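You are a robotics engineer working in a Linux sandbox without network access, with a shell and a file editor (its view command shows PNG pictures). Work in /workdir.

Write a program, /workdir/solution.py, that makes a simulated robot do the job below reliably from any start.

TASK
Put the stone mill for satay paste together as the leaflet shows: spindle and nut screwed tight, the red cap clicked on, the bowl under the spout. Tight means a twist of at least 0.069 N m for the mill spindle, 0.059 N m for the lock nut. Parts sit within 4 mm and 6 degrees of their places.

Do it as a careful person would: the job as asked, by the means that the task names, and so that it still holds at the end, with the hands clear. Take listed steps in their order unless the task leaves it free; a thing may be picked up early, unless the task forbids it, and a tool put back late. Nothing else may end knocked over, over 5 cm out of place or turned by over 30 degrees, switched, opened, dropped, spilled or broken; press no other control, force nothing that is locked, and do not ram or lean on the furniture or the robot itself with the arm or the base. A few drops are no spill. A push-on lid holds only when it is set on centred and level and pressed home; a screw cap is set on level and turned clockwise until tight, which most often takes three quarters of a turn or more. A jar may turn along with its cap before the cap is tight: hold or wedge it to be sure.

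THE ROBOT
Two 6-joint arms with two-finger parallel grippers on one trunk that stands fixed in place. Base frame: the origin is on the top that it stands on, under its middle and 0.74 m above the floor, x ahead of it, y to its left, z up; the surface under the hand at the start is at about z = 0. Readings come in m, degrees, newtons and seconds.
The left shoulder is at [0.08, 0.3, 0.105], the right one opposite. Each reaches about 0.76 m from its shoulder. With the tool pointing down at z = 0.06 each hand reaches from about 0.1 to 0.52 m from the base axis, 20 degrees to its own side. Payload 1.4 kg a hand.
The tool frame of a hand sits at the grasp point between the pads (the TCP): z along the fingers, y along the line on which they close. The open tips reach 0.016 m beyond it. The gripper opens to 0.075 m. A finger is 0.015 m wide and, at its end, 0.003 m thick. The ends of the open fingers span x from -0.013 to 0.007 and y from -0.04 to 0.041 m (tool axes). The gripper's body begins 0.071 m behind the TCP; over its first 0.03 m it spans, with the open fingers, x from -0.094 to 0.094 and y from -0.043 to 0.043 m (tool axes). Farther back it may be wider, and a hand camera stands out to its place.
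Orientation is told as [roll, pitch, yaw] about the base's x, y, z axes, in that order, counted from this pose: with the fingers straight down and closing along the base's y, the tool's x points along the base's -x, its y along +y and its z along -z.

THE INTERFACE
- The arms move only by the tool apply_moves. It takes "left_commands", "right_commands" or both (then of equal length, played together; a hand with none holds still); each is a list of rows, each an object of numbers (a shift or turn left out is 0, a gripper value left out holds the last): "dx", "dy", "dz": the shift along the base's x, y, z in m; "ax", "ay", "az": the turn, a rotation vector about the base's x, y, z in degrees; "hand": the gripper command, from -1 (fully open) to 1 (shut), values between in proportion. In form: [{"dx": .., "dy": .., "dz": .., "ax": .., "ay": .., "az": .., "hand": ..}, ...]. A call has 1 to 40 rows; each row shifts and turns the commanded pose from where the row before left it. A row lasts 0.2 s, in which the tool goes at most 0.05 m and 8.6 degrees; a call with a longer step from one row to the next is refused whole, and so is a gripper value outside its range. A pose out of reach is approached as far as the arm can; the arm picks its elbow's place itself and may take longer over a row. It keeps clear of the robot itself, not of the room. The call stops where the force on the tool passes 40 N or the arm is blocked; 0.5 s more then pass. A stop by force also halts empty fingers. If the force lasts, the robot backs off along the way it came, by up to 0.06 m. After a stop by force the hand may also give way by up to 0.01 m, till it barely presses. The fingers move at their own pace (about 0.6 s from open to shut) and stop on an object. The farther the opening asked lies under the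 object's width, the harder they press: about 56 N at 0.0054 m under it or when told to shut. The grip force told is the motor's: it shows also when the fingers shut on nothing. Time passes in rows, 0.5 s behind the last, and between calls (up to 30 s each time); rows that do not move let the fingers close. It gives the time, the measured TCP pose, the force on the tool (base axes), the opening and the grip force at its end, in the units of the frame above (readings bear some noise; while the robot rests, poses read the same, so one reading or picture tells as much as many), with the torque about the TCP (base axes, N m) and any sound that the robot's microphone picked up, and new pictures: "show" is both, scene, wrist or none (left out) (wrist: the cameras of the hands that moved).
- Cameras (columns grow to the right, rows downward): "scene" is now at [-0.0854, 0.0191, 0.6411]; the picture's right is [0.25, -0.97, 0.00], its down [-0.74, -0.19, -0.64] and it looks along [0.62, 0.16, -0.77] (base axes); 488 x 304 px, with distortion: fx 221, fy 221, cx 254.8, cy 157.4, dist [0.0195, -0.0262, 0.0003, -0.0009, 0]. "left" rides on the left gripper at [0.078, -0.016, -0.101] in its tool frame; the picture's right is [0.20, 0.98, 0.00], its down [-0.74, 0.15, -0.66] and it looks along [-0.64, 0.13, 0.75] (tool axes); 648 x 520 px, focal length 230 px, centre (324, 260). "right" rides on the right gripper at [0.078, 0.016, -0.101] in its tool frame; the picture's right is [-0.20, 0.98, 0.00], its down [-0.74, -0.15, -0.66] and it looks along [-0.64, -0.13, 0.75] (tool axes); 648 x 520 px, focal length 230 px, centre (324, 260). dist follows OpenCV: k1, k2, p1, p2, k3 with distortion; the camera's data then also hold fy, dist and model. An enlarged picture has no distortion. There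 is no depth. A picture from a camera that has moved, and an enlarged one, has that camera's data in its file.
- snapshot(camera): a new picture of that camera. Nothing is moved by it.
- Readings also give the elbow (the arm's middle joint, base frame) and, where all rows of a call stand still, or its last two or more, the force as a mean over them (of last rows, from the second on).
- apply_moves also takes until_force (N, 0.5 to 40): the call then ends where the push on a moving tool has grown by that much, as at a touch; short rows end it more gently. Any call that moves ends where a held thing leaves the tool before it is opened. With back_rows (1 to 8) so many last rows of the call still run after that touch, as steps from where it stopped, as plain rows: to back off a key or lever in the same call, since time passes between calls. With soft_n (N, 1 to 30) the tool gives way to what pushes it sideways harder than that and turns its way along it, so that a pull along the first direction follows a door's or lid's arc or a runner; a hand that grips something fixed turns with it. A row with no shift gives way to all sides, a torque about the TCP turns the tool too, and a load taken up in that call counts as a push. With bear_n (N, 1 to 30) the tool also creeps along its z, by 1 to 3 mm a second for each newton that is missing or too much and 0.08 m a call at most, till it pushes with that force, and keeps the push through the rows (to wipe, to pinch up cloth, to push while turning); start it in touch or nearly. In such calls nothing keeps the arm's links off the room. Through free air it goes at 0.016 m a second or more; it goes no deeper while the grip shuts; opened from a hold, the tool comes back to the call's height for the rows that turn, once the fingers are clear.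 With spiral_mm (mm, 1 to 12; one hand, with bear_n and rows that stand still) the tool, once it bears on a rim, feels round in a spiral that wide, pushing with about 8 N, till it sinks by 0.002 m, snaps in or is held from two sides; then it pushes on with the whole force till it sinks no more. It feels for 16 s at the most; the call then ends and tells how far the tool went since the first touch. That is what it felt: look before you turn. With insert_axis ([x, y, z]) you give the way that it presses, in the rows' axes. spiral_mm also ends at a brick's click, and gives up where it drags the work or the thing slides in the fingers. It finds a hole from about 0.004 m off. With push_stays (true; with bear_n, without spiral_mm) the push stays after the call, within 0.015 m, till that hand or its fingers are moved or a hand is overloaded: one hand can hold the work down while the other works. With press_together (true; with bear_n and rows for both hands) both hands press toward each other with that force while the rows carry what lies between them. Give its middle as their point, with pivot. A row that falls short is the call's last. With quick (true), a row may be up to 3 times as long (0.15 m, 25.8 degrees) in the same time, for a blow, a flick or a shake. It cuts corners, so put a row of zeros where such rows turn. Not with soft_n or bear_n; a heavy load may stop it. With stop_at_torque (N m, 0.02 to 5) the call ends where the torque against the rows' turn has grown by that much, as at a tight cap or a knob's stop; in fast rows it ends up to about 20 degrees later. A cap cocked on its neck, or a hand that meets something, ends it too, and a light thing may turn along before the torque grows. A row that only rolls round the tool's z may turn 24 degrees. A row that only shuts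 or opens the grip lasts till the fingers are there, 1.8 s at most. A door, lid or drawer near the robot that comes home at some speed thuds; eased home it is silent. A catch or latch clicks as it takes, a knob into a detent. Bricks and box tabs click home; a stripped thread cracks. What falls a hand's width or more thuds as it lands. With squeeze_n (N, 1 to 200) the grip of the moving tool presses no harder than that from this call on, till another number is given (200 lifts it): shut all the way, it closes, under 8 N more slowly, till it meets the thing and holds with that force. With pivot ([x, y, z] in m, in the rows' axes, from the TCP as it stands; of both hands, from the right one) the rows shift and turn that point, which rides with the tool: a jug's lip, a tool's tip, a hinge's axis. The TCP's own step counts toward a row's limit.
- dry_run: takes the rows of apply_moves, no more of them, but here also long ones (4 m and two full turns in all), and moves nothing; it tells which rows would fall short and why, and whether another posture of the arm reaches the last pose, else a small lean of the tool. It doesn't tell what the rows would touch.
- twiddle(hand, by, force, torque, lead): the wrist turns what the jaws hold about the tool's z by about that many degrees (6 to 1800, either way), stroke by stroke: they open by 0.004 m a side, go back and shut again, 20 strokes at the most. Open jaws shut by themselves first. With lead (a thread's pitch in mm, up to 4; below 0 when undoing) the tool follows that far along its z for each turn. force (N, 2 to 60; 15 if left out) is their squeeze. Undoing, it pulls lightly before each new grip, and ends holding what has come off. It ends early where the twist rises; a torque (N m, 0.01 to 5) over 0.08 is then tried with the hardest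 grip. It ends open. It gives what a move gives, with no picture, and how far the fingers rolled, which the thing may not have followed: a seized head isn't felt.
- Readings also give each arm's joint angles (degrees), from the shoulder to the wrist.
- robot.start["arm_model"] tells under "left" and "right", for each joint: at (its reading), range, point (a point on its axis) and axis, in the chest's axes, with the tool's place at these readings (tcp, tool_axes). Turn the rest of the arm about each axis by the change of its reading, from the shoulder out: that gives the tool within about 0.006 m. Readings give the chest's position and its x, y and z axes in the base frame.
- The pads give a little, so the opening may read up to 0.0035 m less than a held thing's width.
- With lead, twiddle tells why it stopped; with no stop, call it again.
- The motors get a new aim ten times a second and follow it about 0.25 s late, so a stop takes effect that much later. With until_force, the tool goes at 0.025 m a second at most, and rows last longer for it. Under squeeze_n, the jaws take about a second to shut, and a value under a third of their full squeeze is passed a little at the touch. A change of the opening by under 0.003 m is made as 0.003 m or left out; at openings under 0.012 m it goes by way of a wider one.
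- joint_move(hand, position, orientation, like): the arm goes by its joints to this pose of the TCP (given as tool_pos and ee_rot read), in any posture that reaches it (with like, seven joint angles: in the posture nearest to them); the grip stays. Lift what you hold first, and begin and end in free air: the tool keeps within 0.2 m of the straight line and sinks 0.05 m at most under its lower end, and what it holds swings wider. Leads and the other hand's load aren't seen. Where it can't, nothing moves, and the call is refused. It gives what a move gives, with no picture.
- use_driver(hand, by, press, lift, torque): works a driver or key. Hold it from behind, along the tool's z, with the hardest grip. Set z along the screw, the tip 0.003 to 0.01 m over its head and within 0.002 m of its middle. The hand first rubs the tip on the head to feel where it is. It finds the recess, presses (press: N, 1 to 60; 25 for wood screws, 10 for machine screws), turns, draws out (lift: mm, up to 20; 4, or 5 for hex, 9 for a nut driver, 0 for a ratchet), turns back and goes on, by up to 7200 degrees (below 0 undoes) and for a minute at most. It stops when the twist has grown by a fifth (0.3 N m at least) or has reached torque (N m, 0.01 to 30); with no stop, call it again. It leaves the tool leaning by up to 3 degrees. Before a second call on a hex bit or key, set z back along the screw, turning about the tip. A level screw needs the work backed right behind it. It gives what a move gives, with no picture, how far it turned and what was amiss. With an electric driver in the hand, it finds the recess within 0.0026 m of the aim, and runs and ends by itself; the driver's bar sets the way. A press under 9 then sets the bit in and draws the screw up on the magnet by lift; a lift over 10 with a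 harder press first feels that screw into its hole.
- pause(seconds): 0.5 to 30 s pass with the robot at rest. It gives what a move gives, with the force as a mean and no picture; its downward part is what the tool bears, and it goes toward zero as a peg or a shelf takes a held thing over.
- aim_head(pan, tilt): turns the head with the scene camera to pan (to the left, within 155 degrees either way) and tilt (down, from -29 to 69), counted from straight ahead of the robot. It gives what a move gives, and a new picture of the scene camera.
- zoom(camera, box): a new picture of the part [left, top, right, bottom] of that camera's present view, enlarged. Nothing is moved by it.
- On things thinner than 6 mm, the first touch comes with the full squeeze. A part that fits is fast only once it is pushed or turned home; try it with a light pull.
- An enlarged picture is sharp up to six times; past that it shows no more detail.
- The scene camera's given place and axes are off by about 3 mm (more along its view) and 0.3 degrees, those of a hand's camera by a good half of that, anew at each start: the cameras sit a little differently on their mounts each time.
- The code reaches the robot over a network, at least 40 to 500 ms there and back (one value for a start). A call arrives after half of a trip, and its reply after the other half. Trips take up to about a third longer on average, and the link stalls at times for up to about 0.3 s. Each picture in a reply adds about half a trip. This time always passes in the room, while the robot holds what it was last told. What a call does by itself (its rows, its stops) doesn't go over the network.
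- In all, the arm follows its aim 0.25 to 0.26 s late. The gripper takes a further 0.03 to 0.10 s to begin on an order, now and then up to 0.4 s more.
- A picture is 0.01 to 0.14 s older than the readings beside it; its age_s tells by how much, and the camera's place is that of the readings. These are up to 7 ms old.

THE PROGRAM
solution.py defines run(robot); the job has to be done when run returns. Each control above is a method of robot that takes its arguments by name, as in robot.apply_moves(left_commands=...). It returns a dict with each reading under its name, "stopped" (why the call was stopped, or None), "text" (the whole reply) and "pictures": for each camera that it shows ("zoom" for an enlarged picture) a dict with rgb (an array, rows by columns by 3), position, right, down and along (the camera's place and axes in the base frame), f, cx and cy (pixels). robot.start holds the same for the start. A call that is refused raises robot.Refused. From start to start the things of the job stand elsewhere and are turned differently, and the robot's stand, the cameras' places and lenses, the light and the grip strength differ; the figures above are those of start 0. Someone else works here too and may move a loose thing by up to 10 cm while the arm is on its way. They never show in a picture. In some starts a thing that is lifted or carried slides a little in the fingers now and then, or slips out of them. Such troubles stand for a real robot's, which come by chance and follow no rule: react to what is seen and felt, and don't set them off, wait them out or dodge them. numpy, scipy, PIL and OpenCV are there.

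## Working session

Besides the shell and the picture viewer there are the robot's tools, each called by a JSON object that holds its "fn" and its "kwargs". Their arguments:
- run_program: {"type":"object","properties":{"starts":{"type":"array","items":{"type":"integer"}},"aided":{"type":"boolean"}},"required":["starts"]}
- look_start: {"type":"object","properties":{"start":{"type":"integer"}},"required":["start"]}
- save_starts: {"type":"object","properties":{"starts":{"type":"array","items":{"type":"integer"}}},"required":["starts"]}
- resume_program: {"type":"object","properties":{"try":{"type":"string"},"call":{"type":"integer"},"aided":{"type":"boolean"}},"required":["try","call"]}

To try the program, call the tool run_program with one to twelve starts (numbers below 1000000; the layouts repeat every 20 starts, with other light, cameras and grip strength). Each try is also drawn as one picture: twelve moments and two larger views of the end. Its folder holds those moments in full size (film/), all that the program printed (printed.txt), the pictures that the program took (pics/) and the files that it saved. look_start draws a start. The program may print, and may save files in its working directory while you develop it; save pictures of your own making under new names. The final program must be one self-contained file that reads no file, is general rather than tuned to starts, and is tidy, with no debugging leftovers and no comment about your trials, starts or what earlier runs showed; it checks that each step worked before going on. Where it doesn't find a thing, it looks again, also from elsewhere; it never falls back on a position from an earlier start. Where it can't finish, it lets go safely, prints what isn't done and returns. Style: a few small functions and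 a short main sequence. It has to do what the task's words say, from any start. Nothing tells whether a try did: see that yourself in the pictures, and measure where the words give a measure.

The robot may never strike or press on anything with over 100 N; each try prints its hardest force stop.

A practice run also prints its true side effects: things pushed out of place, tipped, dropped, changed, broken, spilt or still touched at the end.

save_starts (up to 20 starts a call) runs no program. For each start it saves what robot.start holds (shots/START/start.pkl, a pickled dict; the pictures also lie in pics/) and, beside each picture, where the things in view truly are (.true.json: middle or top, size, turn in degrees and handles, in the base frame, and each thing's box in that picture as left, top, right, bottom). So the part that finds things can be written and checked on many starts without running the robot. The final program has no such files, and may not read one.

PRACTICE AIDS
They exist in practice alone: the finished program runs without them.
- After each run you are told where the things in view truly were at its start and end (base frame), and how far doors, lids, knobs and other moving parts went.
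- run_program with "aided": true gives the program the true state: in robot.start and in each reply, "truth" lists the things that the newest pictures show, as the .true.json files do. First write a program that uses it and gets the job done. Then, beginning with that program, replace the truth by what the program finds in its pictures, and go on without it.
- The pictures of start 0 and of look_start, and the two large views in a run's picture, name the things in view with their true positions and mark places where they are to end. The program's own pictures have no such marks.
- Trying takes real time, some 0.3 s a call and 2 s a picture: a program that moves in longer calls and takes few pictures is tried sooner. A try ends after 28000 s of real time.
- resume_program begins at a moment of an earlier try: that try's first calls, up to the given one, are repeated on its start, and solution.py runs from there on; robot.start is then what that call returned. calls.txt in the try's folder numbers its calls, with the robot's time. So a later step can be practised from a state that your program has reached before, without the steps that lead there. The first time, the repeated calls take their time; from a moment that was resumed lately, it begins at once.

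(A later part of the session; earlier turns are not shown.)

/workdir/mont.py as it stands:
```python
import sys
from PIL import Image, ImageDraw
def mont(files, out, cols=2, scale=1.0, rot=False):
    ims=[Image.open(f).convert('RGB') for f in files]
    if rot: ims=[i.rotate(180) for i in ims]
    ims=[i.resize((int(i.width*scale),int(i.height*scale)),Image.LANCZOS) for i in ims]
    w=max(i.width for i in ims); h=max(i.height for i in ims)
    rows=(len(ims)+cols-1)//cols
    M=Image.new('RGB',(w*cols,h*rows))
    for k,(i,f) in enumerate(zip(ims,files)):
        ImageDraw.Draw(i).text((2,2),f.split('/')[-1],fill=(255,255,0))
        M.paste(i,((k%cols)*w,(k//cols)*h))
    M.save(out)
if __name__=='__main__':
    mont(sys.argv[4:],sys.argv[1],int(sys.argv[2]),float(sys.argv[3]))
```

View /tmp/a.png

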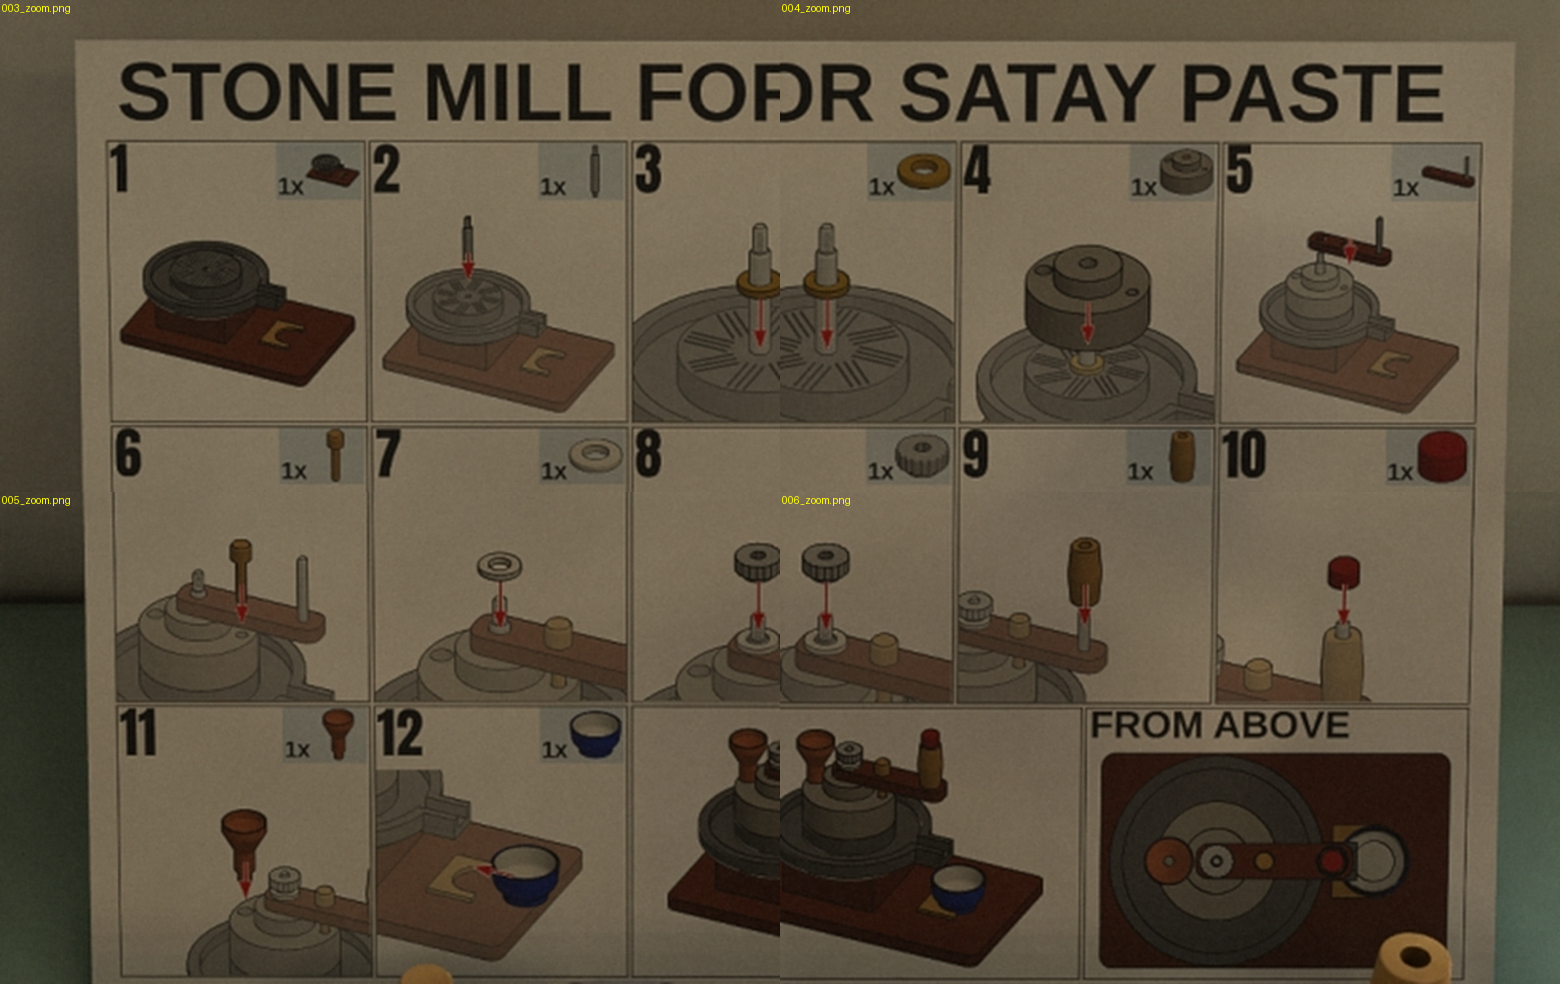

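View /tmp/b.png

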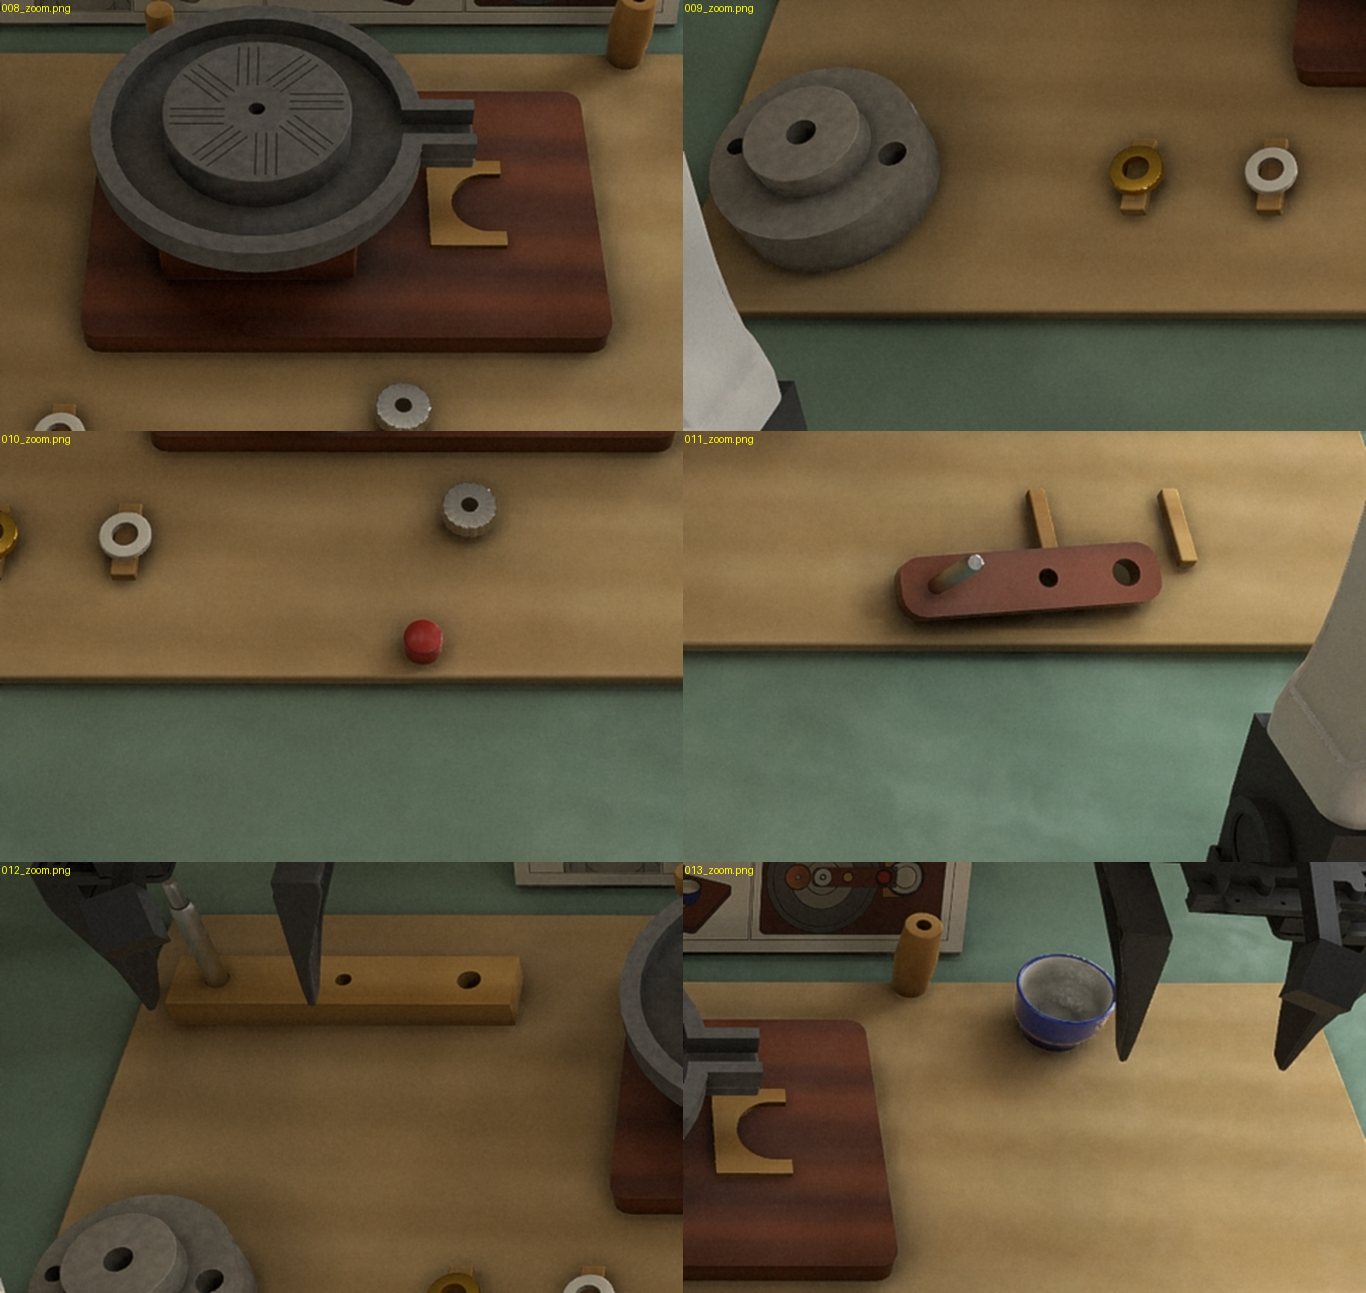

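```bash
cd /workdir; cat > lay.py <<'EOF'
import json,glob,pickle
T={}
for s in range(20):
    d={}
    for c in ('scene','left','right'):
        for t in json.load(open(f'shots/{s}/pics/000_{c}.true.json'))['things']:
            d[t['name']]=t
    T[s]=d
names=sorted({n for d in T.values() for n in d})
for n in names:
    print(n)
    for s in range(20):
        t=T[s].get(n)
        if t: print('  ',s,t['centre'],t['size'],t['yaw'],t['tilt'],t['foot_top_z'],{k:v for k,v in t.items() if k not in('name','centre','size','yaw','tilt','foot_top_z','box')})
        else: print('  ',s,None)
EOF
python3 lay.py; python3 mont.py /tmp/a.png 4 0.9 shots/{0..19}/pics/000_scene.png
```

```text
brass bearing ring
   0 [0.274, 0.185, 0.019] [0.026, 0.026, 0.005] -90.0 0 [0.016, 0.021] {}
   1 [0.274, 0.285, 0.019] [0.026, 0.026, 0.005] -90.0 0 [0.016, 0.021] {}
   2 [0.224, 0.135, 0.019] [0.026, 0.026, 0.005] -90.0 0 [0.016, 0.021] {}
   3 [0.274, 0.235, 0.019] [0.026, 0.026, 0.005] -90.0 0 [0.016, 0.021] {}
   4 [0.274, 0.185, 0.019] [0.026, 0.026, 0.005] -90.0 0 [0.016, 0.021] {}
   5 [0.274, 0.185, 0.019] [0.026, 0.026, 0.005] -90.0 0 [0.016, 0.021] {}
   6 [0.274, 0.135, 0.019] [0.026, 0.026, 0.005] -90.0 0 [0.016, 0.021] {}
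   7 [0.274, 0.285, 0.019] [0.026, 0.026, 0.005] -90.0 0 [0.016, 0.021] {}
   8 [0.274, 0.185, 0.019] [0.026, 0.026, 0.005] -90.0 0 [0.016, 0.021] {}
   9 [0.224, 0.135, 0.019] [0.026, 0.026, 0.005] -90.0 0 [0.016, 0.021] {}
   10 [0.274, 0.185, 0.019] [0.026, 0.026, 0.005] -90.0 0 [0.016, 0.021] {}
   11 [0.274, 0.185, 0.019] [0.026, 0.026, 0.005] -90.0 0 [0.016, 0.021] {}
   12 [0.274, 0.235, 0.019] [0.026, 0.026, 0.005] -90.0 0 [0.016, 0.021] {}
   13 [0.274, 0.185, 0.019] [0.026, 0.026, 0.005] -90.0 0 [0.016, 0.021] {}
   14 [0.274, 0.135, 0.019] [0.026, 0.026, 0.005] -90.0 0 [0.016, 0.021] {}
   15 [0.224, 0.135, 0.019] [0.026, 0.026, 0.005] -90.0 0 [0.016, 0.021] {}
   16 [0.274, 0.185, 0.019] [0.026, 0.026, 0.005] -90.0 0 [0.016, 0.021] {}
   17 [0.274, 0.185, 0.019] [0.026, 0.026, 0.005] -90.0 0 [0.016, 0.021] {}
   18 [0.274, 0.235, 0.019] [0.026, 0.026, 0.005] -90.0 0 [0.016, 0.021] {}
   19 [0.274, 0.285, 0.019] [0.026, 0.026, 0.005] -90.0 0 [0.016, 0.021] {}
crank arm
   0 [0.223, -0.235, 0.046] [0.122, 0.028, 0.069] 95.0 17 [0.009, 0.083] {}
   1 [0.166, -0.191, 0.039] [0.122, 0.028, 0.069] -120.0 7 [0.0, 0.079] {}
   2 [0.253, -0.319, 0.046] [0.122, 0.028, 0.069] 91.0 19 [0.009, 0.083] {}
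   3 [0.193, -0.226, 0.042] [0.122, 0.028, 0.069] 119.0 13 [-0.001, 0.085] {}
   4 [0.212, -0.199, 0.044] [0.122, 0.028, 0.069] -136.0 0 [0.009, 0.078] {}
   5 [0.17, -0.192, 0.039] [0.122, 0.028, 0.069] 119.0 8 [0.0, 0.079] {}
   6 [0.273, -0.295, 0.051] [0.122, 0.028, 0.069] 95.0 7 [0.009, 0.092] {}
   7 [0.203, -0.177, 0.044] [0.122, 0.028, 0.069] -78.0 0 [0.009, 0.078] {}
   8 [0.193, -0.197, 0.042] [0.122, 0.028, 0.069] 151.0 8 [-0.001, 0.085] {}
   9 [0.16, 0.029, 0.045] [0.122, 0.028, 0.069] 40.0 8 [0.003, 0.087] {}
   10 [0.226, -0.275, 0.044] [0.122, 0.028, 0.069] -175.0 0 [0.009, 0.078] {}
   11 [0.233, -0.285, 0.048] [0.122, 0.028, 0.069] 126.0 5 [0.009, 0.088] {}
   12 [0.317, -0.204, 0.044] [0.122, 0.028, 0.069] 137.0 0 [0.009, 0.078] {}
   13 [0.28, -0.149, 0.044] [0.122, 0.028, 0.069] 77.0 0 [0.009, 0.078] {}
   14 [0.261, -0.286, 0.049] [0.122, 0.028, 0.069] 11.0 18 [0.008, 0.09] {}
   15 [0.197, -0.003, 0.044] [0.122, 0.028, 0.069] -23.0 0 [0.009, 0.078] {}
   16 [0.275, -0.257, 0.051] [0.122, 0.028, 0.069] 81.0 0 [0.016, 0.085] {}
   17 [0.244, -0.205, 0.046] [0.122, 0.028, 0.069] 60.0 16 [0.009, 0.083] {}
   18 [0.197, -0.172, 0.043] [0.122, 0.028, 0.069] -154.0 9 [0.0, 0.086] {}
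   19 [0.167, -0.188, 0.035] [0.122, 0.028, 0.069] -100.0 0 [0.0, 0.069] {}
crank grip
   0 [0.54, -0.188, 0.033] [0.024, 0.024, 0.048] 148.0 0 [0.009, 0.057] {}
   1 [0.451, -0.197, 0.033] [0.024, 0.024, 0.048] 45.0 0 [0.009, 0.057] {}
   2 [0.49, -0.229, 0.033] [0.024, 0.024, 0.048] 50.0 0 [0.009, 0.057] {}
   3 [0.35, -0.139, 0.033] [0.024, 0.024, 0.048] -45.0 0 [0.009, 0.057] {}
   4 [0.404, -0.24, 0.033] [0.024, 0.024, 0.048] 14.0 0 [0.009, 0.057] {}
   5 [0.491, -0.372, 0.033] [0.024, 0.024, 0.048] 180.0 0 [0.009, 0.057] {}
   6 [0.524, -0.107, 0.033] [0.024, 0.024, 0.048] -177.0 0 [0.009, 0.057] {}
   7 [0.47, -0.105, 0.033] [0.024, 0.024, 0.048] 90.0 0 [0.009, 0.057] {}
   8 [0.563, -0.124, 0.025] [0.024, 0.024, 0.048] -102.0 46 [-0.002, 0.053] {}
   9 [0.311, -0.326, 0.033] [0.024, 0.024, 0.048] 111.0 0 [0.009, 0.057] {}
   10 [0.539, -0.238, 0.033] [0.024, 0.024, 0.048] 127.0 0 [0.009, 0.057] {}
   11 [0.353, -0.263, 0.033] [0.024, 0.024, 0.048] -179.0 0 [0.009, 0.057] {}
   12 [0.538, -0.23, 0.033] [0.024, 0.024, 0.048] -24.0 0 [0.009, 0.057] {}
   13 [0.384, -0.344, 0.033] [0.024, 0.024, 0.048] -95.0 0 [0.009, 0.057] {}
   14 [0.51, -0.269, 0.033] [0.024, 0.024, 0.048] -169.0 0 [0.009, 0.057] {}
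   15 [0.482, -0.106, 0.033] [0.024, 0.024, 0.048] 89.0 0 [0.009, 0.057] {}
   16 [0.471, -0.268, 0.033] [0.024, 0.024, 0.048] 106.0 0 [0.009, 0.057] {}
   17 [0.562, -0.024, 0.025] [0.024, 0.024, 0.048] -79.0 47 [-0.002, 0.052] {}
   18 [0.372, -0.332, 0.033] [0.024, 0.024, 0.048] 80.0 0 [0.009, 0.057] {}
   19 [0.463, -0.144, 0.033] [0.024, 0.024, 0.048] -72.0 0 [0.009, 0.057] {}
drive peg
   0 [0.524, 0.083, 0.036] [0.016, 0.016, 0.053] -42.0 0 [0.009, 0.062] {}
   1 [0.427, 0.324, 0.036] [0.016, 0.016, 0.053] 121.0 0 [0.009, 0.062] {}
   2 [0.435, 0.379, 0.027] [0.016, 0.016, 0.053] -134.0 0 [0.0, 0.053] {}
   3 [0.53, 0.153, 0.036] [0.016, 0.016, 0.053] -141.0 0 [0.009, 0.062] {}
   4 [0.343, 0.398, 0.012] [0.016, 0.016, 0.053] 72.0 71 [-0.006, 0.03] {}
   5 [0.506, 0.338, 0.036] [0.016, 0.016, 0.053] -88.0 0 [0.009, 0.062] {}
   6 [0.348, 0.23, 0.036] [0.016, 0.016, 0.053] -148.0 0 [0.009, 0.062] {}
   7 [0.484, 0.491, 0.036] [0.016, 0.016, 0.053] -166.0 0 [0.009, 0.062] {}
   8 [0.5, 0.429, 0.007] [0.016, 0.016, 0.053] 32.0 84 [-0.006, 0.019] {}
   9 [0.503, 0.376, 0.027] [0.016, 0.016, 0.053] 131.0 0 [0.0, 0.053] {}
   10 [0.441, 0.284, 0.036] [0.016, 0.016, 0.053] -109.0 0 [0.009, 0.062] {}
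   11 [0.523, 0.337, 0.036] [0.016, 0.016, 0.053] 172.0 0 [0.009, 0.062] {}
   12 [0.463, 0.191, 0.036] [0.016, 0.016, 0.053] -110.0 0 [0.009, 0.062] {}
   13 [0.397, 0.43, 0.027] [0.016, 0.016, 0.053] 172.0 0 [0.0, 0.053] {}
   14 [0.506, 0.291, 0.036] [0.016, 0.016, 0.053] -142.0 0 [0.009, 0.062] {}
   15 [0.3, 0.14, 0.036] [0.016, 0.016, 0.053] 38.0 0 [0.009, 0.062] {}
   16 None
   17 [0.45, 0.183, 0.036] [0.016, 0.016, 0.053] -160.0 0 [0.009, 0.062] {}
   18 [0.436, 0.479, 0.027] [0.016, 0.016, 0.053] 156.0 0 [0.0, 0.053] {}
   19 [0.542, 0.379, 0.036] [0.016, 0.016, 0.053] 104.0 0 [0.009, 0.062] {}
feed hopper
   0 None
   1 [0.557, 0.392, 0.03] [0.038, 0.038, 0.06] 77.0 0 [0.0, 0.06] {}
   2 [0.186, 0.237, 0.039] [0.038, 0.038, 0.06] 47.0 0 [0.009, 0.069] {}
   3 [0.405, 0.2, 0.039] [0.038, 0.038, 0.06] -90.0 0 [0.009, 0.069] {}
   4 [0.405, 0.252, 0.039] [0.038, 0.038, 0.06] -156.0 0 [0.009, 0.069] {}
   5 None
   6 [0.512, 0.34, 0.039] [0.038, 0.038, 0.06] 41.0 0 [0.009, 0.069] {}
   7 [0.512, 0.28, 0.039] [0.038, 0.038, 0.06] -4.0 0 [0.009, 0.069] {}
   8 [0.492, 0.166, 0.039] [0.038, 0.038, 0.06] -102.0 0 [0.009, 0.069] {}
   9 [0.454, 0.191, 0.039] [0.038, 0.038, 0.06] 100.0 0 [0.009, 0.069] {}
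   10 None
   11 [0.225, 0.253, 0.039] [0.038, 0.038, 0.06] 171.0 0 [0.009, 0.069] {}
   12 [0.431, 0.478, 0.03] [0.038, 0.038, 0.06] -41.0 0 [0.0, 0.06] {}
   13 [0.339, 0.262, 0.039] [0.038, 0.038, 0.06] 80.0 0 [0.009, 0.069] {}
   14 [0.391, 0.129, 0.039] [0.038, 0.038, 0.06] 135.0 0 [0.009, 0.069] {}
   15 [0.34, 0.19, 0.039] [0.038, 0.038, 0.06] 134.0 0 [0.009, 0.069] {}
   16 [0.379, 0.176, 0.039] [0.038, 0.038, 0.06] -144.0 0 [0.009, 0.069] {}
   17 [0.374, 0.192, 0.039] [0.038, 0.038, 0.06] 89.0 0 [0.009, 0.069] {}
   18 [0.551, 0.337, 0.03] [0.038, 0.038, 0.06] 14.0 0 [0.0, 0.06] {}
   19 [0.456, 0.526, 0.03] [0.038, 0.038, 0.06] 57.0 0 [0.0, 0.06] {}
fire extinguisher
   0 None
   1 None
   2 None
   3 None
   4 None
   5 None
   6 None
   7 [-0.199, 0.609, 0.02] [0.198, 0.166, 0.507] 0.0 0 [-0.234, 0.273] {'handles': [[-0.145, 0.601, 0.201]]}
   8 None
   9 None
   10 None
   11 None
   12 None
   13 None
   14 None
   15 None
   16 None
   17 None
   18 [-0.199, 0.559, 0.02] [0.198, 0.166, 0.507] 0.0 0 [-0.234, 0.273] {'handles': [[-0.145, 0.551, 0.201]]}
   19 [-0.199, 0.609, 0.02] [0.198, 0.166, 0.507] 0.0 0 [-0.234, 0.273] {'handles': [[-0.145, 0.601, 0.201]]}
grip cap
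   0 [0.219, -0.023, 0.016] [0.018, 0.018, 0.014] -5.0 0 [0.009, 0.023] {}
   1 [0.153, 0.032, 0.007] [0.018, 0.018, 0.014] 38.0 0 [0.0, 0.014] {}
   2 [0.203, -0.135, 0.016] [0.018, 0.018, 0.014] -34.0 0 [0.009, 0.023] {}
   3 [0.276, -0.093, 0.016] [0.018, 0.018, 0.014] 156.0 0 [0.009, 0.023] {}
   4 [0.158, -0.014, 0.009] [0.018, 0.018, 0.014] 86.0 89 [-0.004, 0.022] {}
   5 [0.235, -0.076, 0.016] [0.018, 0.018, 0.014] 38.0 0 [0.009, 0.023] {}
   6 [0.264, -0.129, 0.016] [0.018, 0.018, 0.014] 18.0 0 [0.009, 0.023] {}
   7 [0.154, 0.071, 0.007] [0.018, 0.018, 0.014] 11.0 0 [0.0, 0.014] {}
   8 [0.194, -0.009, 0.011] [0.018, 0.018, 0.014] 104.0 36 [-0.001, 0.023] {}
   9 [0.091, -0.104, 0.007] [0.018, 0.018, 0.014] -58.0 0 [0.0, 0.014] {}
   10 [0.236, -0.155, 0.016] [0.018, 0.018, 0.014] 130.0 0 [0.009, 0.023] {}
   11 [0.27, -0.153, 0.016] [0.018, 0.018, 0.014] -35.0 0 [0.009, 0.023] {}
   12 [0.217, 0.034, 0.016] [0.018, 0.018, 0.014] -125.0 0 [0.009, 0.023] {}
   13 [0.159, -0.019, 0.007] [0.018, 0.018, 0.014] 14.0 0 [0.0, 0.014] {}
   14 [0.218, -0.138, 0.016] [0.018, 0.018, 0.014] 147.0 0 [0.009, 0.023] {}
   15 [0.087, -0.112, 0.007] [0.018, 0.018, 0.014] -37.0 0 [0.0, 0.014] {}
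   16 [0.232, -0.154, 0.016] [0.018, 0.018, 0.014] -104.0 0 [0.009, 0.023] {}
   17 [0.209, -0.062, 0.016] [0.018, 0.018, 0.014] 62.0 0 [0.009, 0.023] {}
   18 [0.255, -0.065, 0.016] [0.018, 0.018, 0.014] -156.0 0 [0.009, 0.023] {}
   19 [0.251, -0.013, 0.016] [0.018, 0.018, 0.014] -151.0 0 [0.009, 0.023] {}
lock nut
   0 [0.289, -0.047, 0.016] [0.027, 0.027, 0.014] -33.0 0 [0.009, 0.023] {}
   1 [0.225, 0.257, 0.016] [0.027, 0.027, 0.014] -172.0 0 [0.009, 0.023] {}
   2 [0.263, 0.194, 0.016] [0.027, 0.027, 0.014] 88.0 0 [0.009, 0.023] {}
   3 [0.139, 0.161, 0.007] [0.027, 0.027, 0.014] 37.0 0 [0.0, 0.014] {}
   4 [0.279, -0.041, 0.016] [0.027, 0.027, 0.014] 23.0 0 [0.009, 0.023] {}
   5 [0.227, 0.187, 0.016] [0.027, 0.027, 0.014] 63.0 0 [0.009, 0.023] {}
   6 [0.194, 0.032, 0.009] [0.027, 0.027, 0.014] 9.0 13 [-0.002, 0.019] {}
   7 [0.217, 0.214, 0.016] [0.027, 0.027, 0.014] -155.0 0 [0.009, 0.023] {}
   8 [0.293, 0.07, 0.016] [0.027, 0.027, 0.014] 127.0 0 [0.009, 0.023] {}
   9 [0.169, 0.158, 0.016] [0.027, 0.027, 0.014] -177.0 0 [0.009, 0.023] {}
   10 [0.311, -0.212, 0.016] [0.027, 0.027, 0.014] 45.0 0 [0.009, 0.023] {}
   11 [0.285, 0.018, 0.016] [0.027, 0.027, 0.014] 21.0 0 [0.009, 0.023] {}
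   12 [0.145, 0.149, 0.007] [0.027, 0.027, 0.014] 54.0 0 [0.0, 0.014] {}
   13 [0.123, 0.051, 0.007] [0.027, 0.027, 0.014] 177.0 0 [0.0, 0.014] {}
   14 [0.243, 0.188, 0.016] [0.027, 0.027, 0.014] -49.0 0 [0.009, 0.023] {}
   15 [0.134, 0.182, 0.013] [0.027, 0.027, 0.014] 94.0 90 [-0.003, 0.03] {}
   16 [0.324, 0.215, 0.016] [0.027, 0.027, 0.014] 83.0 0 [0.009, 0.023] {}
   17 [0.322, 0.208, 0.016] [0.027, 0.027, 0.014] 119.0 0 [0.009, 0.023] {}
   18 [0.194, 0.176, 0.009] [0.027, 0.027, 0.014] -165.0 14 [-0.002, 0.019] {}
   19 [0.288, -0.111, 0.016] [0.027, 0.027, 0.014] 42.0 0 [0.009, 0.023] {}
mill spindle
   0 [0.474, 0.345, 0.055] [0.012, 0.012, 0.092] -90.0 0 [0.009, 0.101] {}
   1 [0.474, 0.445, 0.055] [0.012, 0.012, 0.092] -90.0 0 [0.009, 0.101] {}
   2 [0.424, 0.295, 0.055] [0.012, 0.012, 0.092] -90.0 0 [0.009, 0.101] {}
   3 None
   4 [0.474, 0.345, 0.055] [0.012, 0.012, 0.092] -90.0 0 [0.009, 0.101] {}
   5 [0.474, 0.345, 0.055] [0.012, 0.012, 0.092] -90.0 0 [0.009, 0.101] {}
   6 [0.474, 0.295, 0.055] [0.012, 0.012, 0.092] -90.0 0 [0.009, 0.101] {}
   7 [0.474, 0.445, 0.055] [0.012, 0.012, 0.092] -90.0 0 [0.009, 0.101] {}
   8 [0.474, 0.345, 0.055] [0.012, 0.012, 0.092] -90.0 0 [0.009, 0.101] {}
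   9 [0.424, 0.295, 0.055] [0.012, 0.012, 0.092] -90.0 0 [0.009, 0.101] {}
   10 [0.474, 0.345, 0.055] [0.012, 0.012, 0.092] -90.0 0 [0.009, 0.101] {}
   11 [0.474, 0.345, 0.055] [0.012, 0.012, 0.092] -90.0 0 [0.009, 0.101] {}
   12 None
   13 [0.474, 0.345, 0.055] [0.012, 0.012, 0.092] -90.0 0 [0.009, 0.101] {}
   14 [0.474, 0.295, 0.055] [0.012, 0.012, 0.092] -90.0 0 [0.009, 0.101] {}
   15 [0.424, 0.295, 0.055] [0.012, 0.012, 0.092] -90.0 0 [0.009, 0.101] {}
   16 [0.474, 0.345, 0.055] [0.012, 0.012, 0.092] -90.0 0 [0.009, 0.101] {}
   17 [0.474, 0.345, 0.055] [0.012, 0.012, 0.092] -90.0 0 [0.009, 0.101] {}
   18 [0.474, 0.395, 0.055] [0.012, 0.012, 0.092] -90.0 0 [0.009, 0.101] {}
   19 [0.474, 0.445, 0.055] [0.012, 0.012, 0.092] -90.0 0 [0.009, 0.101] {}
small blue bowl
   0 [0.506, -0.267, 0.025] [0.056, 0.056, 0.032] 49.0 0 [0.009, 0.041] {}
   1 [0.377, -0.258, 0.025] [0.056, 0.056, 0.032] -117.0 0 [0.009, 0.041] {}
   2 [0.436, -0.303, 0.025] [0.056, 0.056, 0.032] 93.0 0 [0.009, 0.041] {}
   3 [0.446, -0.256, 0.025] [0.056, 0.056, 0.032] 141.0 0 [0.009, 0.041] {}
   4 [0.45, -0.323, 0.025] [0.056, 0.056, 0.032] -108.0 0 [0.009, 0.041] {}
   5 [0.361, -0.386, 0.025] [0.056, 0.056, 0.032] -112.0 0 [0.009, 0.041] {}
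   6 [0.4, -0.44, 0.025] [0.056, 0.056, 0.032] 146.0 0 [0.009, 0.041] {}
   7 [0.41, -0.226, 0.025] [0.056, 0.056, 0.032] -9.0 0 [0.009, 0.041] {}
   8 [0.378, -0.247, 0.025] [0.056, 0.056, 0.032] 95.0 0 [0.009, 0.041] {}
   9 [0.451, -0.314, 0.025] [0.056, 0.056, 0.032] -16.0 0 [0.009, 0.041] {}
   10 [0.447, -0.374, 0.025] [0.056, 0.056, 0.032] -112.0 0 [0.009, 0.041] {}
   11 [0.42, -0.217, 0.025] [0.056, 0.056, 0.032] -92.0 0 [0.009, 0.041] {}
   12 [0.516, -0.161, 0.025] [0.056, 0.056, 0.032] 113.0 0 [0.009, 0.041] {}
   13 [0.46, -0.387, 0.025] [0.056, 0.056, 0.032] 175.0 0 [0.009, 0.041] {}
   14 [0.386, -0.372, 0.025] [0.056, 0.056, 0.032] 17.0 0 [0.009, 0.041] {}
   15 [0.308, -0.32, 0.025] [0.056, 0.056, 0.032] -80.0 0 [0.009, 0.041] {}
   16 [0.388, -0.279, 0.025] [0.056, 0.056, 0.032] 81.0 0 [0.009, 0.041] {}
   17 [0.51, -0.274, 0.025] [0.056, 0.056, 0.032] 144.0 0 [0.009, 0.041] {}
   18 [0.53, -0.253, 0.025] [0.056, 0.056, 0.032] 115.0 0 [0.009, 0.041] {}
   19 [0.498, -0.249, 0.025] [0.056, 0.056, 0.032] -127.0 0 [0.009, 0.041] {}
stone mill base
   0 [0.414, -0.02, 0.054] [0.27, 0.17, 0.09] -90.0 0 [0.009, 0.099] {}
   1 [0.414, 0.08, 0.054] [0.27, 0.17, 0.09] -90.0 0 [0.009, 0.099] {}
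   2 [0.364, -0.07, 0.054] [0.27, 0.17, 0.09] -90.0 0 [0.009, 0.099] {}
   3 [0.414, 0.03, 0.054] [0.27, 0.17, 0.09] -90.0 0 [0.009, 0.099] {}
   4 [0.414, -0.02, 0.054] [0.27, 0.17, 0.09] -90.0 0 [0.009, 0.099] {}
   5 [0.414, -0.02, 0.054] [0.27, 0.17, 0.09] -90.0 0 [0.009, 0.099] {}
   6 [0.414, -0.07, 0.054] [0.27, 0.17, 0.09] -90.0 0 [0.009, 0.099] {}
   7 [0.414, 0.08, 0.054] [0.27, 0.17, 0.09] -90.0 0 [0.009, 0.099] {}
   8 [0.414, -0.02, 0.054] [0.27, 0.17, 0.09] -90.0 0 [0.009, 0.099] {}
   9 [0.364, -0.07, 0.054] [0.27, 0.17, 0.09] -90.0 0 [0.009, 0.099] {}
   10 [0.414, -0.02, 0.054] [0.27, 0.17, 0.09] -90.0 0 [0.009, 0.099] {}
   11 [0.414, -0.02, 0.054] [0.27, 0.17, 0.09] -90.0 0 [0.009, 0.099] {}
   12 [0.414, 0.03, 0.054] [0.27, 0.17, 0.09] -90.0 0 [0.009, 0.099] {}
   13 [0.414, -0.02, 0.054] [0.27, 0.17, 0.09] -90.0 0 [0.009, 0.099] {}
   14 [0.414, -0.07, 0.054] [0.27, 0.17, 0.09] -90.0 0 [0.009, 0.099] {}
   15 [0.364, -0.07, 0.054] [0.27, 0.17, 0.09] -90.0 0 [0.009, 0.099] {}
   16 [0.414, -0.02, 0.054] [0.27, 0.17, 0.09] -90.0 0 [0.009, 0.099] {}
   17 [0.414, -0.02, 0.054] [0.27, 0.17, 0.09] -90.0 0 [0.009, 0.099] {}
   18 [0.414, 0.03, 0.054] [0.27, 0.17, 0.09] -90.0 0 [0.009, 0.099] {}
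   19 [0.414, 0.08, 0.054] [0.27, 0.17, 0.09] -90.0 0 [0.009, 0.099] {}
stone mill board
   0 [0.374, -0.015, 0.014] [0.82, 0.34, 0.027] -90.0 0 [0.0, 0.027] {}
   1 [0.374, 0.085, 0.014] [0.82, 0.34, 0.027] -90.0 0 [0.0, 0.027] {}
   2 [0.324, -0.065, 0.014] [0.82, 0.34, 0.027] -90.0 0 [0.0, 0.027] {}
   3 [0.374, 0.035, 0.014] [0.82, 0.34, 0.027] -90.0 0 [0.0, 0.027] {}
   4 [0.374, -0.015, 0.014] [0.82, 0.34, 0.027] -90.0 0 [0.0, 0.027] {}
   5 [0.374, -0.015, 0.014] [0.82, 0.34, 0.027] -90.0 0 [0.0, 0.027] {}
   6 [0.374, -0.065, 0.014] [0.82, 0.34, 0.027] -90.0 0 [0.0, 0.027] {}
   7 [0.374, 0.085, 0.014] [0.82, 0.34, 0.027] -90.0 0 [0.0, 0.027] {}
   8 [0.374, -0.015, 0.014] [0.82, 0.34, 0.027] -90.0 0 [0.0, 0.027] {}
   9 [0.324, -0.065, 0.014] [0.82, 0.34, 0.027] -90.0 0 [0.0, 0.027] {}
   10 [0.374, -0.015, 0.014] [0.82, 0.34, 0.027] -90.0 0 [0.0, 0.027] {}
   11 [0.374, -0.015, 0.014] [0.82, 0.34, 0.027] -90.0 0 [0.0, 0.027] {}
   12 [0.374, 0.035, 0.014] [0.82, 0.34, 0.027] -90.0 0 [0.0, 0.027] {}
   13 [0.374, -0.015, 0.014] [0.82, 0.34, 0.027] -90.0 0 [0.0, 0.027] {}
   14 [0.374, -0.065, 0.014] [0.82, 0.34, 0.027] -90.0 0 [0.0, 0.027] {}
   15 [0.324, -0.065, 0.014] [0.82, 0.34, 0.027] -90.0 0 [0.0, 0.027] {}
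   16 [0.374, -0.015, 0.014] [0.82, 0.34, 0.027] -90.0 0 [0.0, 0.027] {}
   17 [0.374, -0.015, 0.014] [0.82, 0.34, 0.027] -90.0 0 [0.0, 0.027] {}
   18 [0.374, 0.035, 0.014] [0.82, 0.34, 0.027] -90.0 0 [0.0, 0.027] {}
   19 [0.374, 0.085, 0.014] [0.82, 0.34, 0.027] -90.0 0 [0.0, 0.027] {}
stone mill leaflet
   0 [0.669, -0.015, 0.133] [0.42, 0.193, 0.265] -90.0 0 [0.0, 0.265] {}
   1 [0.664, 0.09, 0.133] [0.42, 0.193, 0.265] -89.0 0 [0.0, 0.265] {}
   2 [0.619, -0.071, 0.133] [0.42, 0.193, 0.265] -90.0 0 [0.0, 0.265] {}
   3 [0.659, 0.046, 0.133] [0.42, 0.193, 0.265] -91.0 0 [0.0, 0.265] {}
   4 [0.663, -0.122, 0.133] [0.42, 0.193, 0.265] -88.0 0 [0.0, 0.265] {}
   5 [0.669, -0.015, 0.133] [0.42, 0.193, 0.265] -90.0 0 [0.0, 0.265] {}
   6 [0.664, -0.065, 0.133] [0.42, 0.193, 0.265] -89.0 0 [0.0, 0.265] {}
   7 [0.664, 0.037, 0.133] [0.42, 0.193, 0.265] -90.0 0 [0.0, 0.265] {}
   8 [0.669, -0.015, 0.133] [0.42, 0.193, 0.265] -90.0 0 [0.0, 0.265] {}
   9 [0.616, -0.108, 0.133] [0.42, 0.193, 0.265] -90.0 0 [0.0, 0.265] {}
   10 [0.669, -0.015, 0.133] [0.42, 0.193, 0.265] -90.0 0 [0.0, 0.265] {}
   11 [0.662, 0.032, 0.133] [0.42, 0.193, 0.265] -91.0 0 [0.0, 0.265] {}
   12 [0.669, 0.035, 0.133] [0.42, 0.193, 0.265] -90.0 0 [0.0, 0.265] {}
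   13 [0.661, -0.005, 0.133] [0.42, 0.193, 0.265] -89.0 0 [0.0, 0.265] {}
   14 [0.664, -0.004, 0.133] [0.42, 0.193, 0.265] -89.0 0 [0.0, 0.265] {}
   15 [0.611, 0.049, 0.133] [0.42, 0.193, 0.265] -91.0 0 [0.0, 0.265] {}
   16 [0.661, -0.069, 0.133] [0.42, 0.193, 0.265] -91.0 0 [0.0, 0.265] {}
   17 [0.669, -0.015, 0.133] [0.42, 0.193, 0.265] -90.0 0 [0.0, 0.265] {}
   18 [0.669, 0.029, 0.133] [0.42, 0.193, 0.265] -90.0 0 [0.0, 0.265] {}
   19 [0.665, 0.041, 0.133] [0.42, 0.193, 0.265] -92.0 0 [0.0, 0.265] {}
upper millstone
   0 [0.271, 0.331, 0.034] [0.094, 0.094, 0.049] 87.0 0 [0.009, 0.058] {}
   1 [0.381, 0.414, 0.034] [0.094, 0.094, 0.049] -92.0 0 [0.009, 0.058] {}
   2 [0.293, 0.315, 0.034] [0.094, 0.094, 0.049] 164.0 0 [0.009, 0.058] {}
   3 [0.352, 0.442, 0.034] [0.094, 0.094, 0.049] -169.0 0 [0.009, 0.058] {}
   4 [0.3, 0.302, 0.034] [0.094, 0.094, 0.049] 140.0 0 [0.009, 0.058] {}
   5 [0.399, 0.256, 0.034] [0.094, 0.094, 0.049] -64.0 0 [0.009, 0.058] {}
   6 [0.329, 0.323, 0.034] [0.094, 0.094, 0.049] 137.0 0 [0.009, 0.058] {}
   7 [0.409, 0.357, 0.034] [0.094, 0.094, 0.049] -6.0 0 [0.009, 0.058] {}
   8 [0.353, 0.338, 0.034] [0.094, 0.094, 0.049] 144.0 0 [0.009, 0.058] {}
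   9 [0.296, 0.274, 0.034] [0.094, 0.094, 0.049] -71.0 0 [0.009, 0.058] {}
   10 [0.305, 0.345, 0.034] [0.094, 0.094, 0.049] 22.0 0 [0.009, 0.058] {}
   11 [0.332, 0.347, 0.034] [0.094, 0.094, 0.049] -65.0 0 [0.009, 0.058] {}
   12 [0.407, 0.292, 0.034] [0.094, 0.094, 0.049] 86.0 0 [0.009, 0.058] {}
   13 [0.498, 0.421, 0.03] [0.094, 0.094, 0.049] 89.0 7 [0.0, 0.061] {}
   14 [0.346, 0.342, 0.034] [0.094, 0.094, 0.049] 134.0 0 [0.009, 0.058] {}
   15 [0.224, 0.282, 0.034] [0.094, 0.094, 0.049] 73.0 0 [0.009, 0.058] {}
   16 [0.31, 0.374, 0.034] [0.094, 0.094, 0.049] -178.0 0 [0.009, 0.058] {}
   17 [0.353, 0.334, 0.034] [0.094, 0.094, 0.049] 47.0 0 [0.009, 0.058] {}
   18 [0.322, 0.369, 0.034] [0.094, 0.094, 0.049] -103.0 0 [0.009, 0.058] {}
   19 [0.234, 0.385, 0.034] [0.094, 0.094, 0.049] 38.0 0 [0.009, 0.058] {}
white washer
   0 [0.274, 0.12, 0.018] [0.025, 0.025, 0.004] -90.0 0 [0.016, 0.02] {}
   1 [0.274, 0.22, 0.018] [0.025, 0.025, 0.004] -90.0 0 [0.016, 0.02] {}
   2 [0.224, 0.07, 0.018] [0.025, 0.025, 0.004] -90.0 0 [0.016, 0.02] {}
   3 [0.274, 0.17, 0.018] [0.025, 0.025, 0.004] -90.0 0 [0.016, 0.02] {}
   4 [0.274, 0.12, 0.018] [0.025, 0.025, 0.004] -90.0 0 [0.016, 0.02] {}
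   5 [0.274, 0.12, 0.018] [0.025, 0.025, 0.004] -90.0 0 [0.016, 0.02] {}
   6 [0.274, 0.07, 0.018] [0.025, 0.025, 0.004] -90.0 0 [0.016, 0.02] {}
   7 [0.274, 0.22, 0.018] [0.025, 0.025, 0.004] -90.0 0 [0.016, 0.02] {}
   8 [0.274, 0.12, 0.018] [0.025, 0.025, 0.004] -90.0 0 [0.016, 0.02] {}
   9 [0.225, 0.071, 0.018] [0.025, 0.025, 0.004] -90.0 0 [0.016, 0.02] {}
   10 [0.274, 0.12, 0.018] [0.025, 0.025, 0.004] -90.0 0 [0.016, 0.02] {}
   11 [0.274, 0.12, 0.018] [0.025, 0.025, 0.004] -90.0 0 [0.016, 0.02] {}
   12 [0.274, 0.17, 0.018] [0.025, 0.025, 0.004] -90.0 0 [0.016, 0.02] {}
   13 [0.274, 0.12, 0.018] [0.025, 0.025, 0.004] -90.0 0 [0.016, 0.02] {}
   14 [0.274, 0.07, 0.018] [0.025, 0.025, 0.004] -90.0 0 [0.016, 0.02] {}
   15 [0.224, 0.07, 0.018] [0.025, 0.025, 0.004] -90.0 0 [0.016, 0.02] {}
   16 [0.274, 0.12, 0.018] [0.025, 0.025, 0.004] -90.0 0 [0.016, 0.02] {}
   17 [0.274, 0.12, 0.018] [0.025, 0.025, 0.004] -90.0 0 [0.016, 0.02] {}
   18 [0.274, 0.17, 0.018] [0.025, 0.025, 0.004] -90.0 0 [0.016, 0.02] {}
   19 [0.274, 0.22, 0.018] [0.025, 0.025, 0.004] -90.0 0 [0.016, 0.02] {}
```

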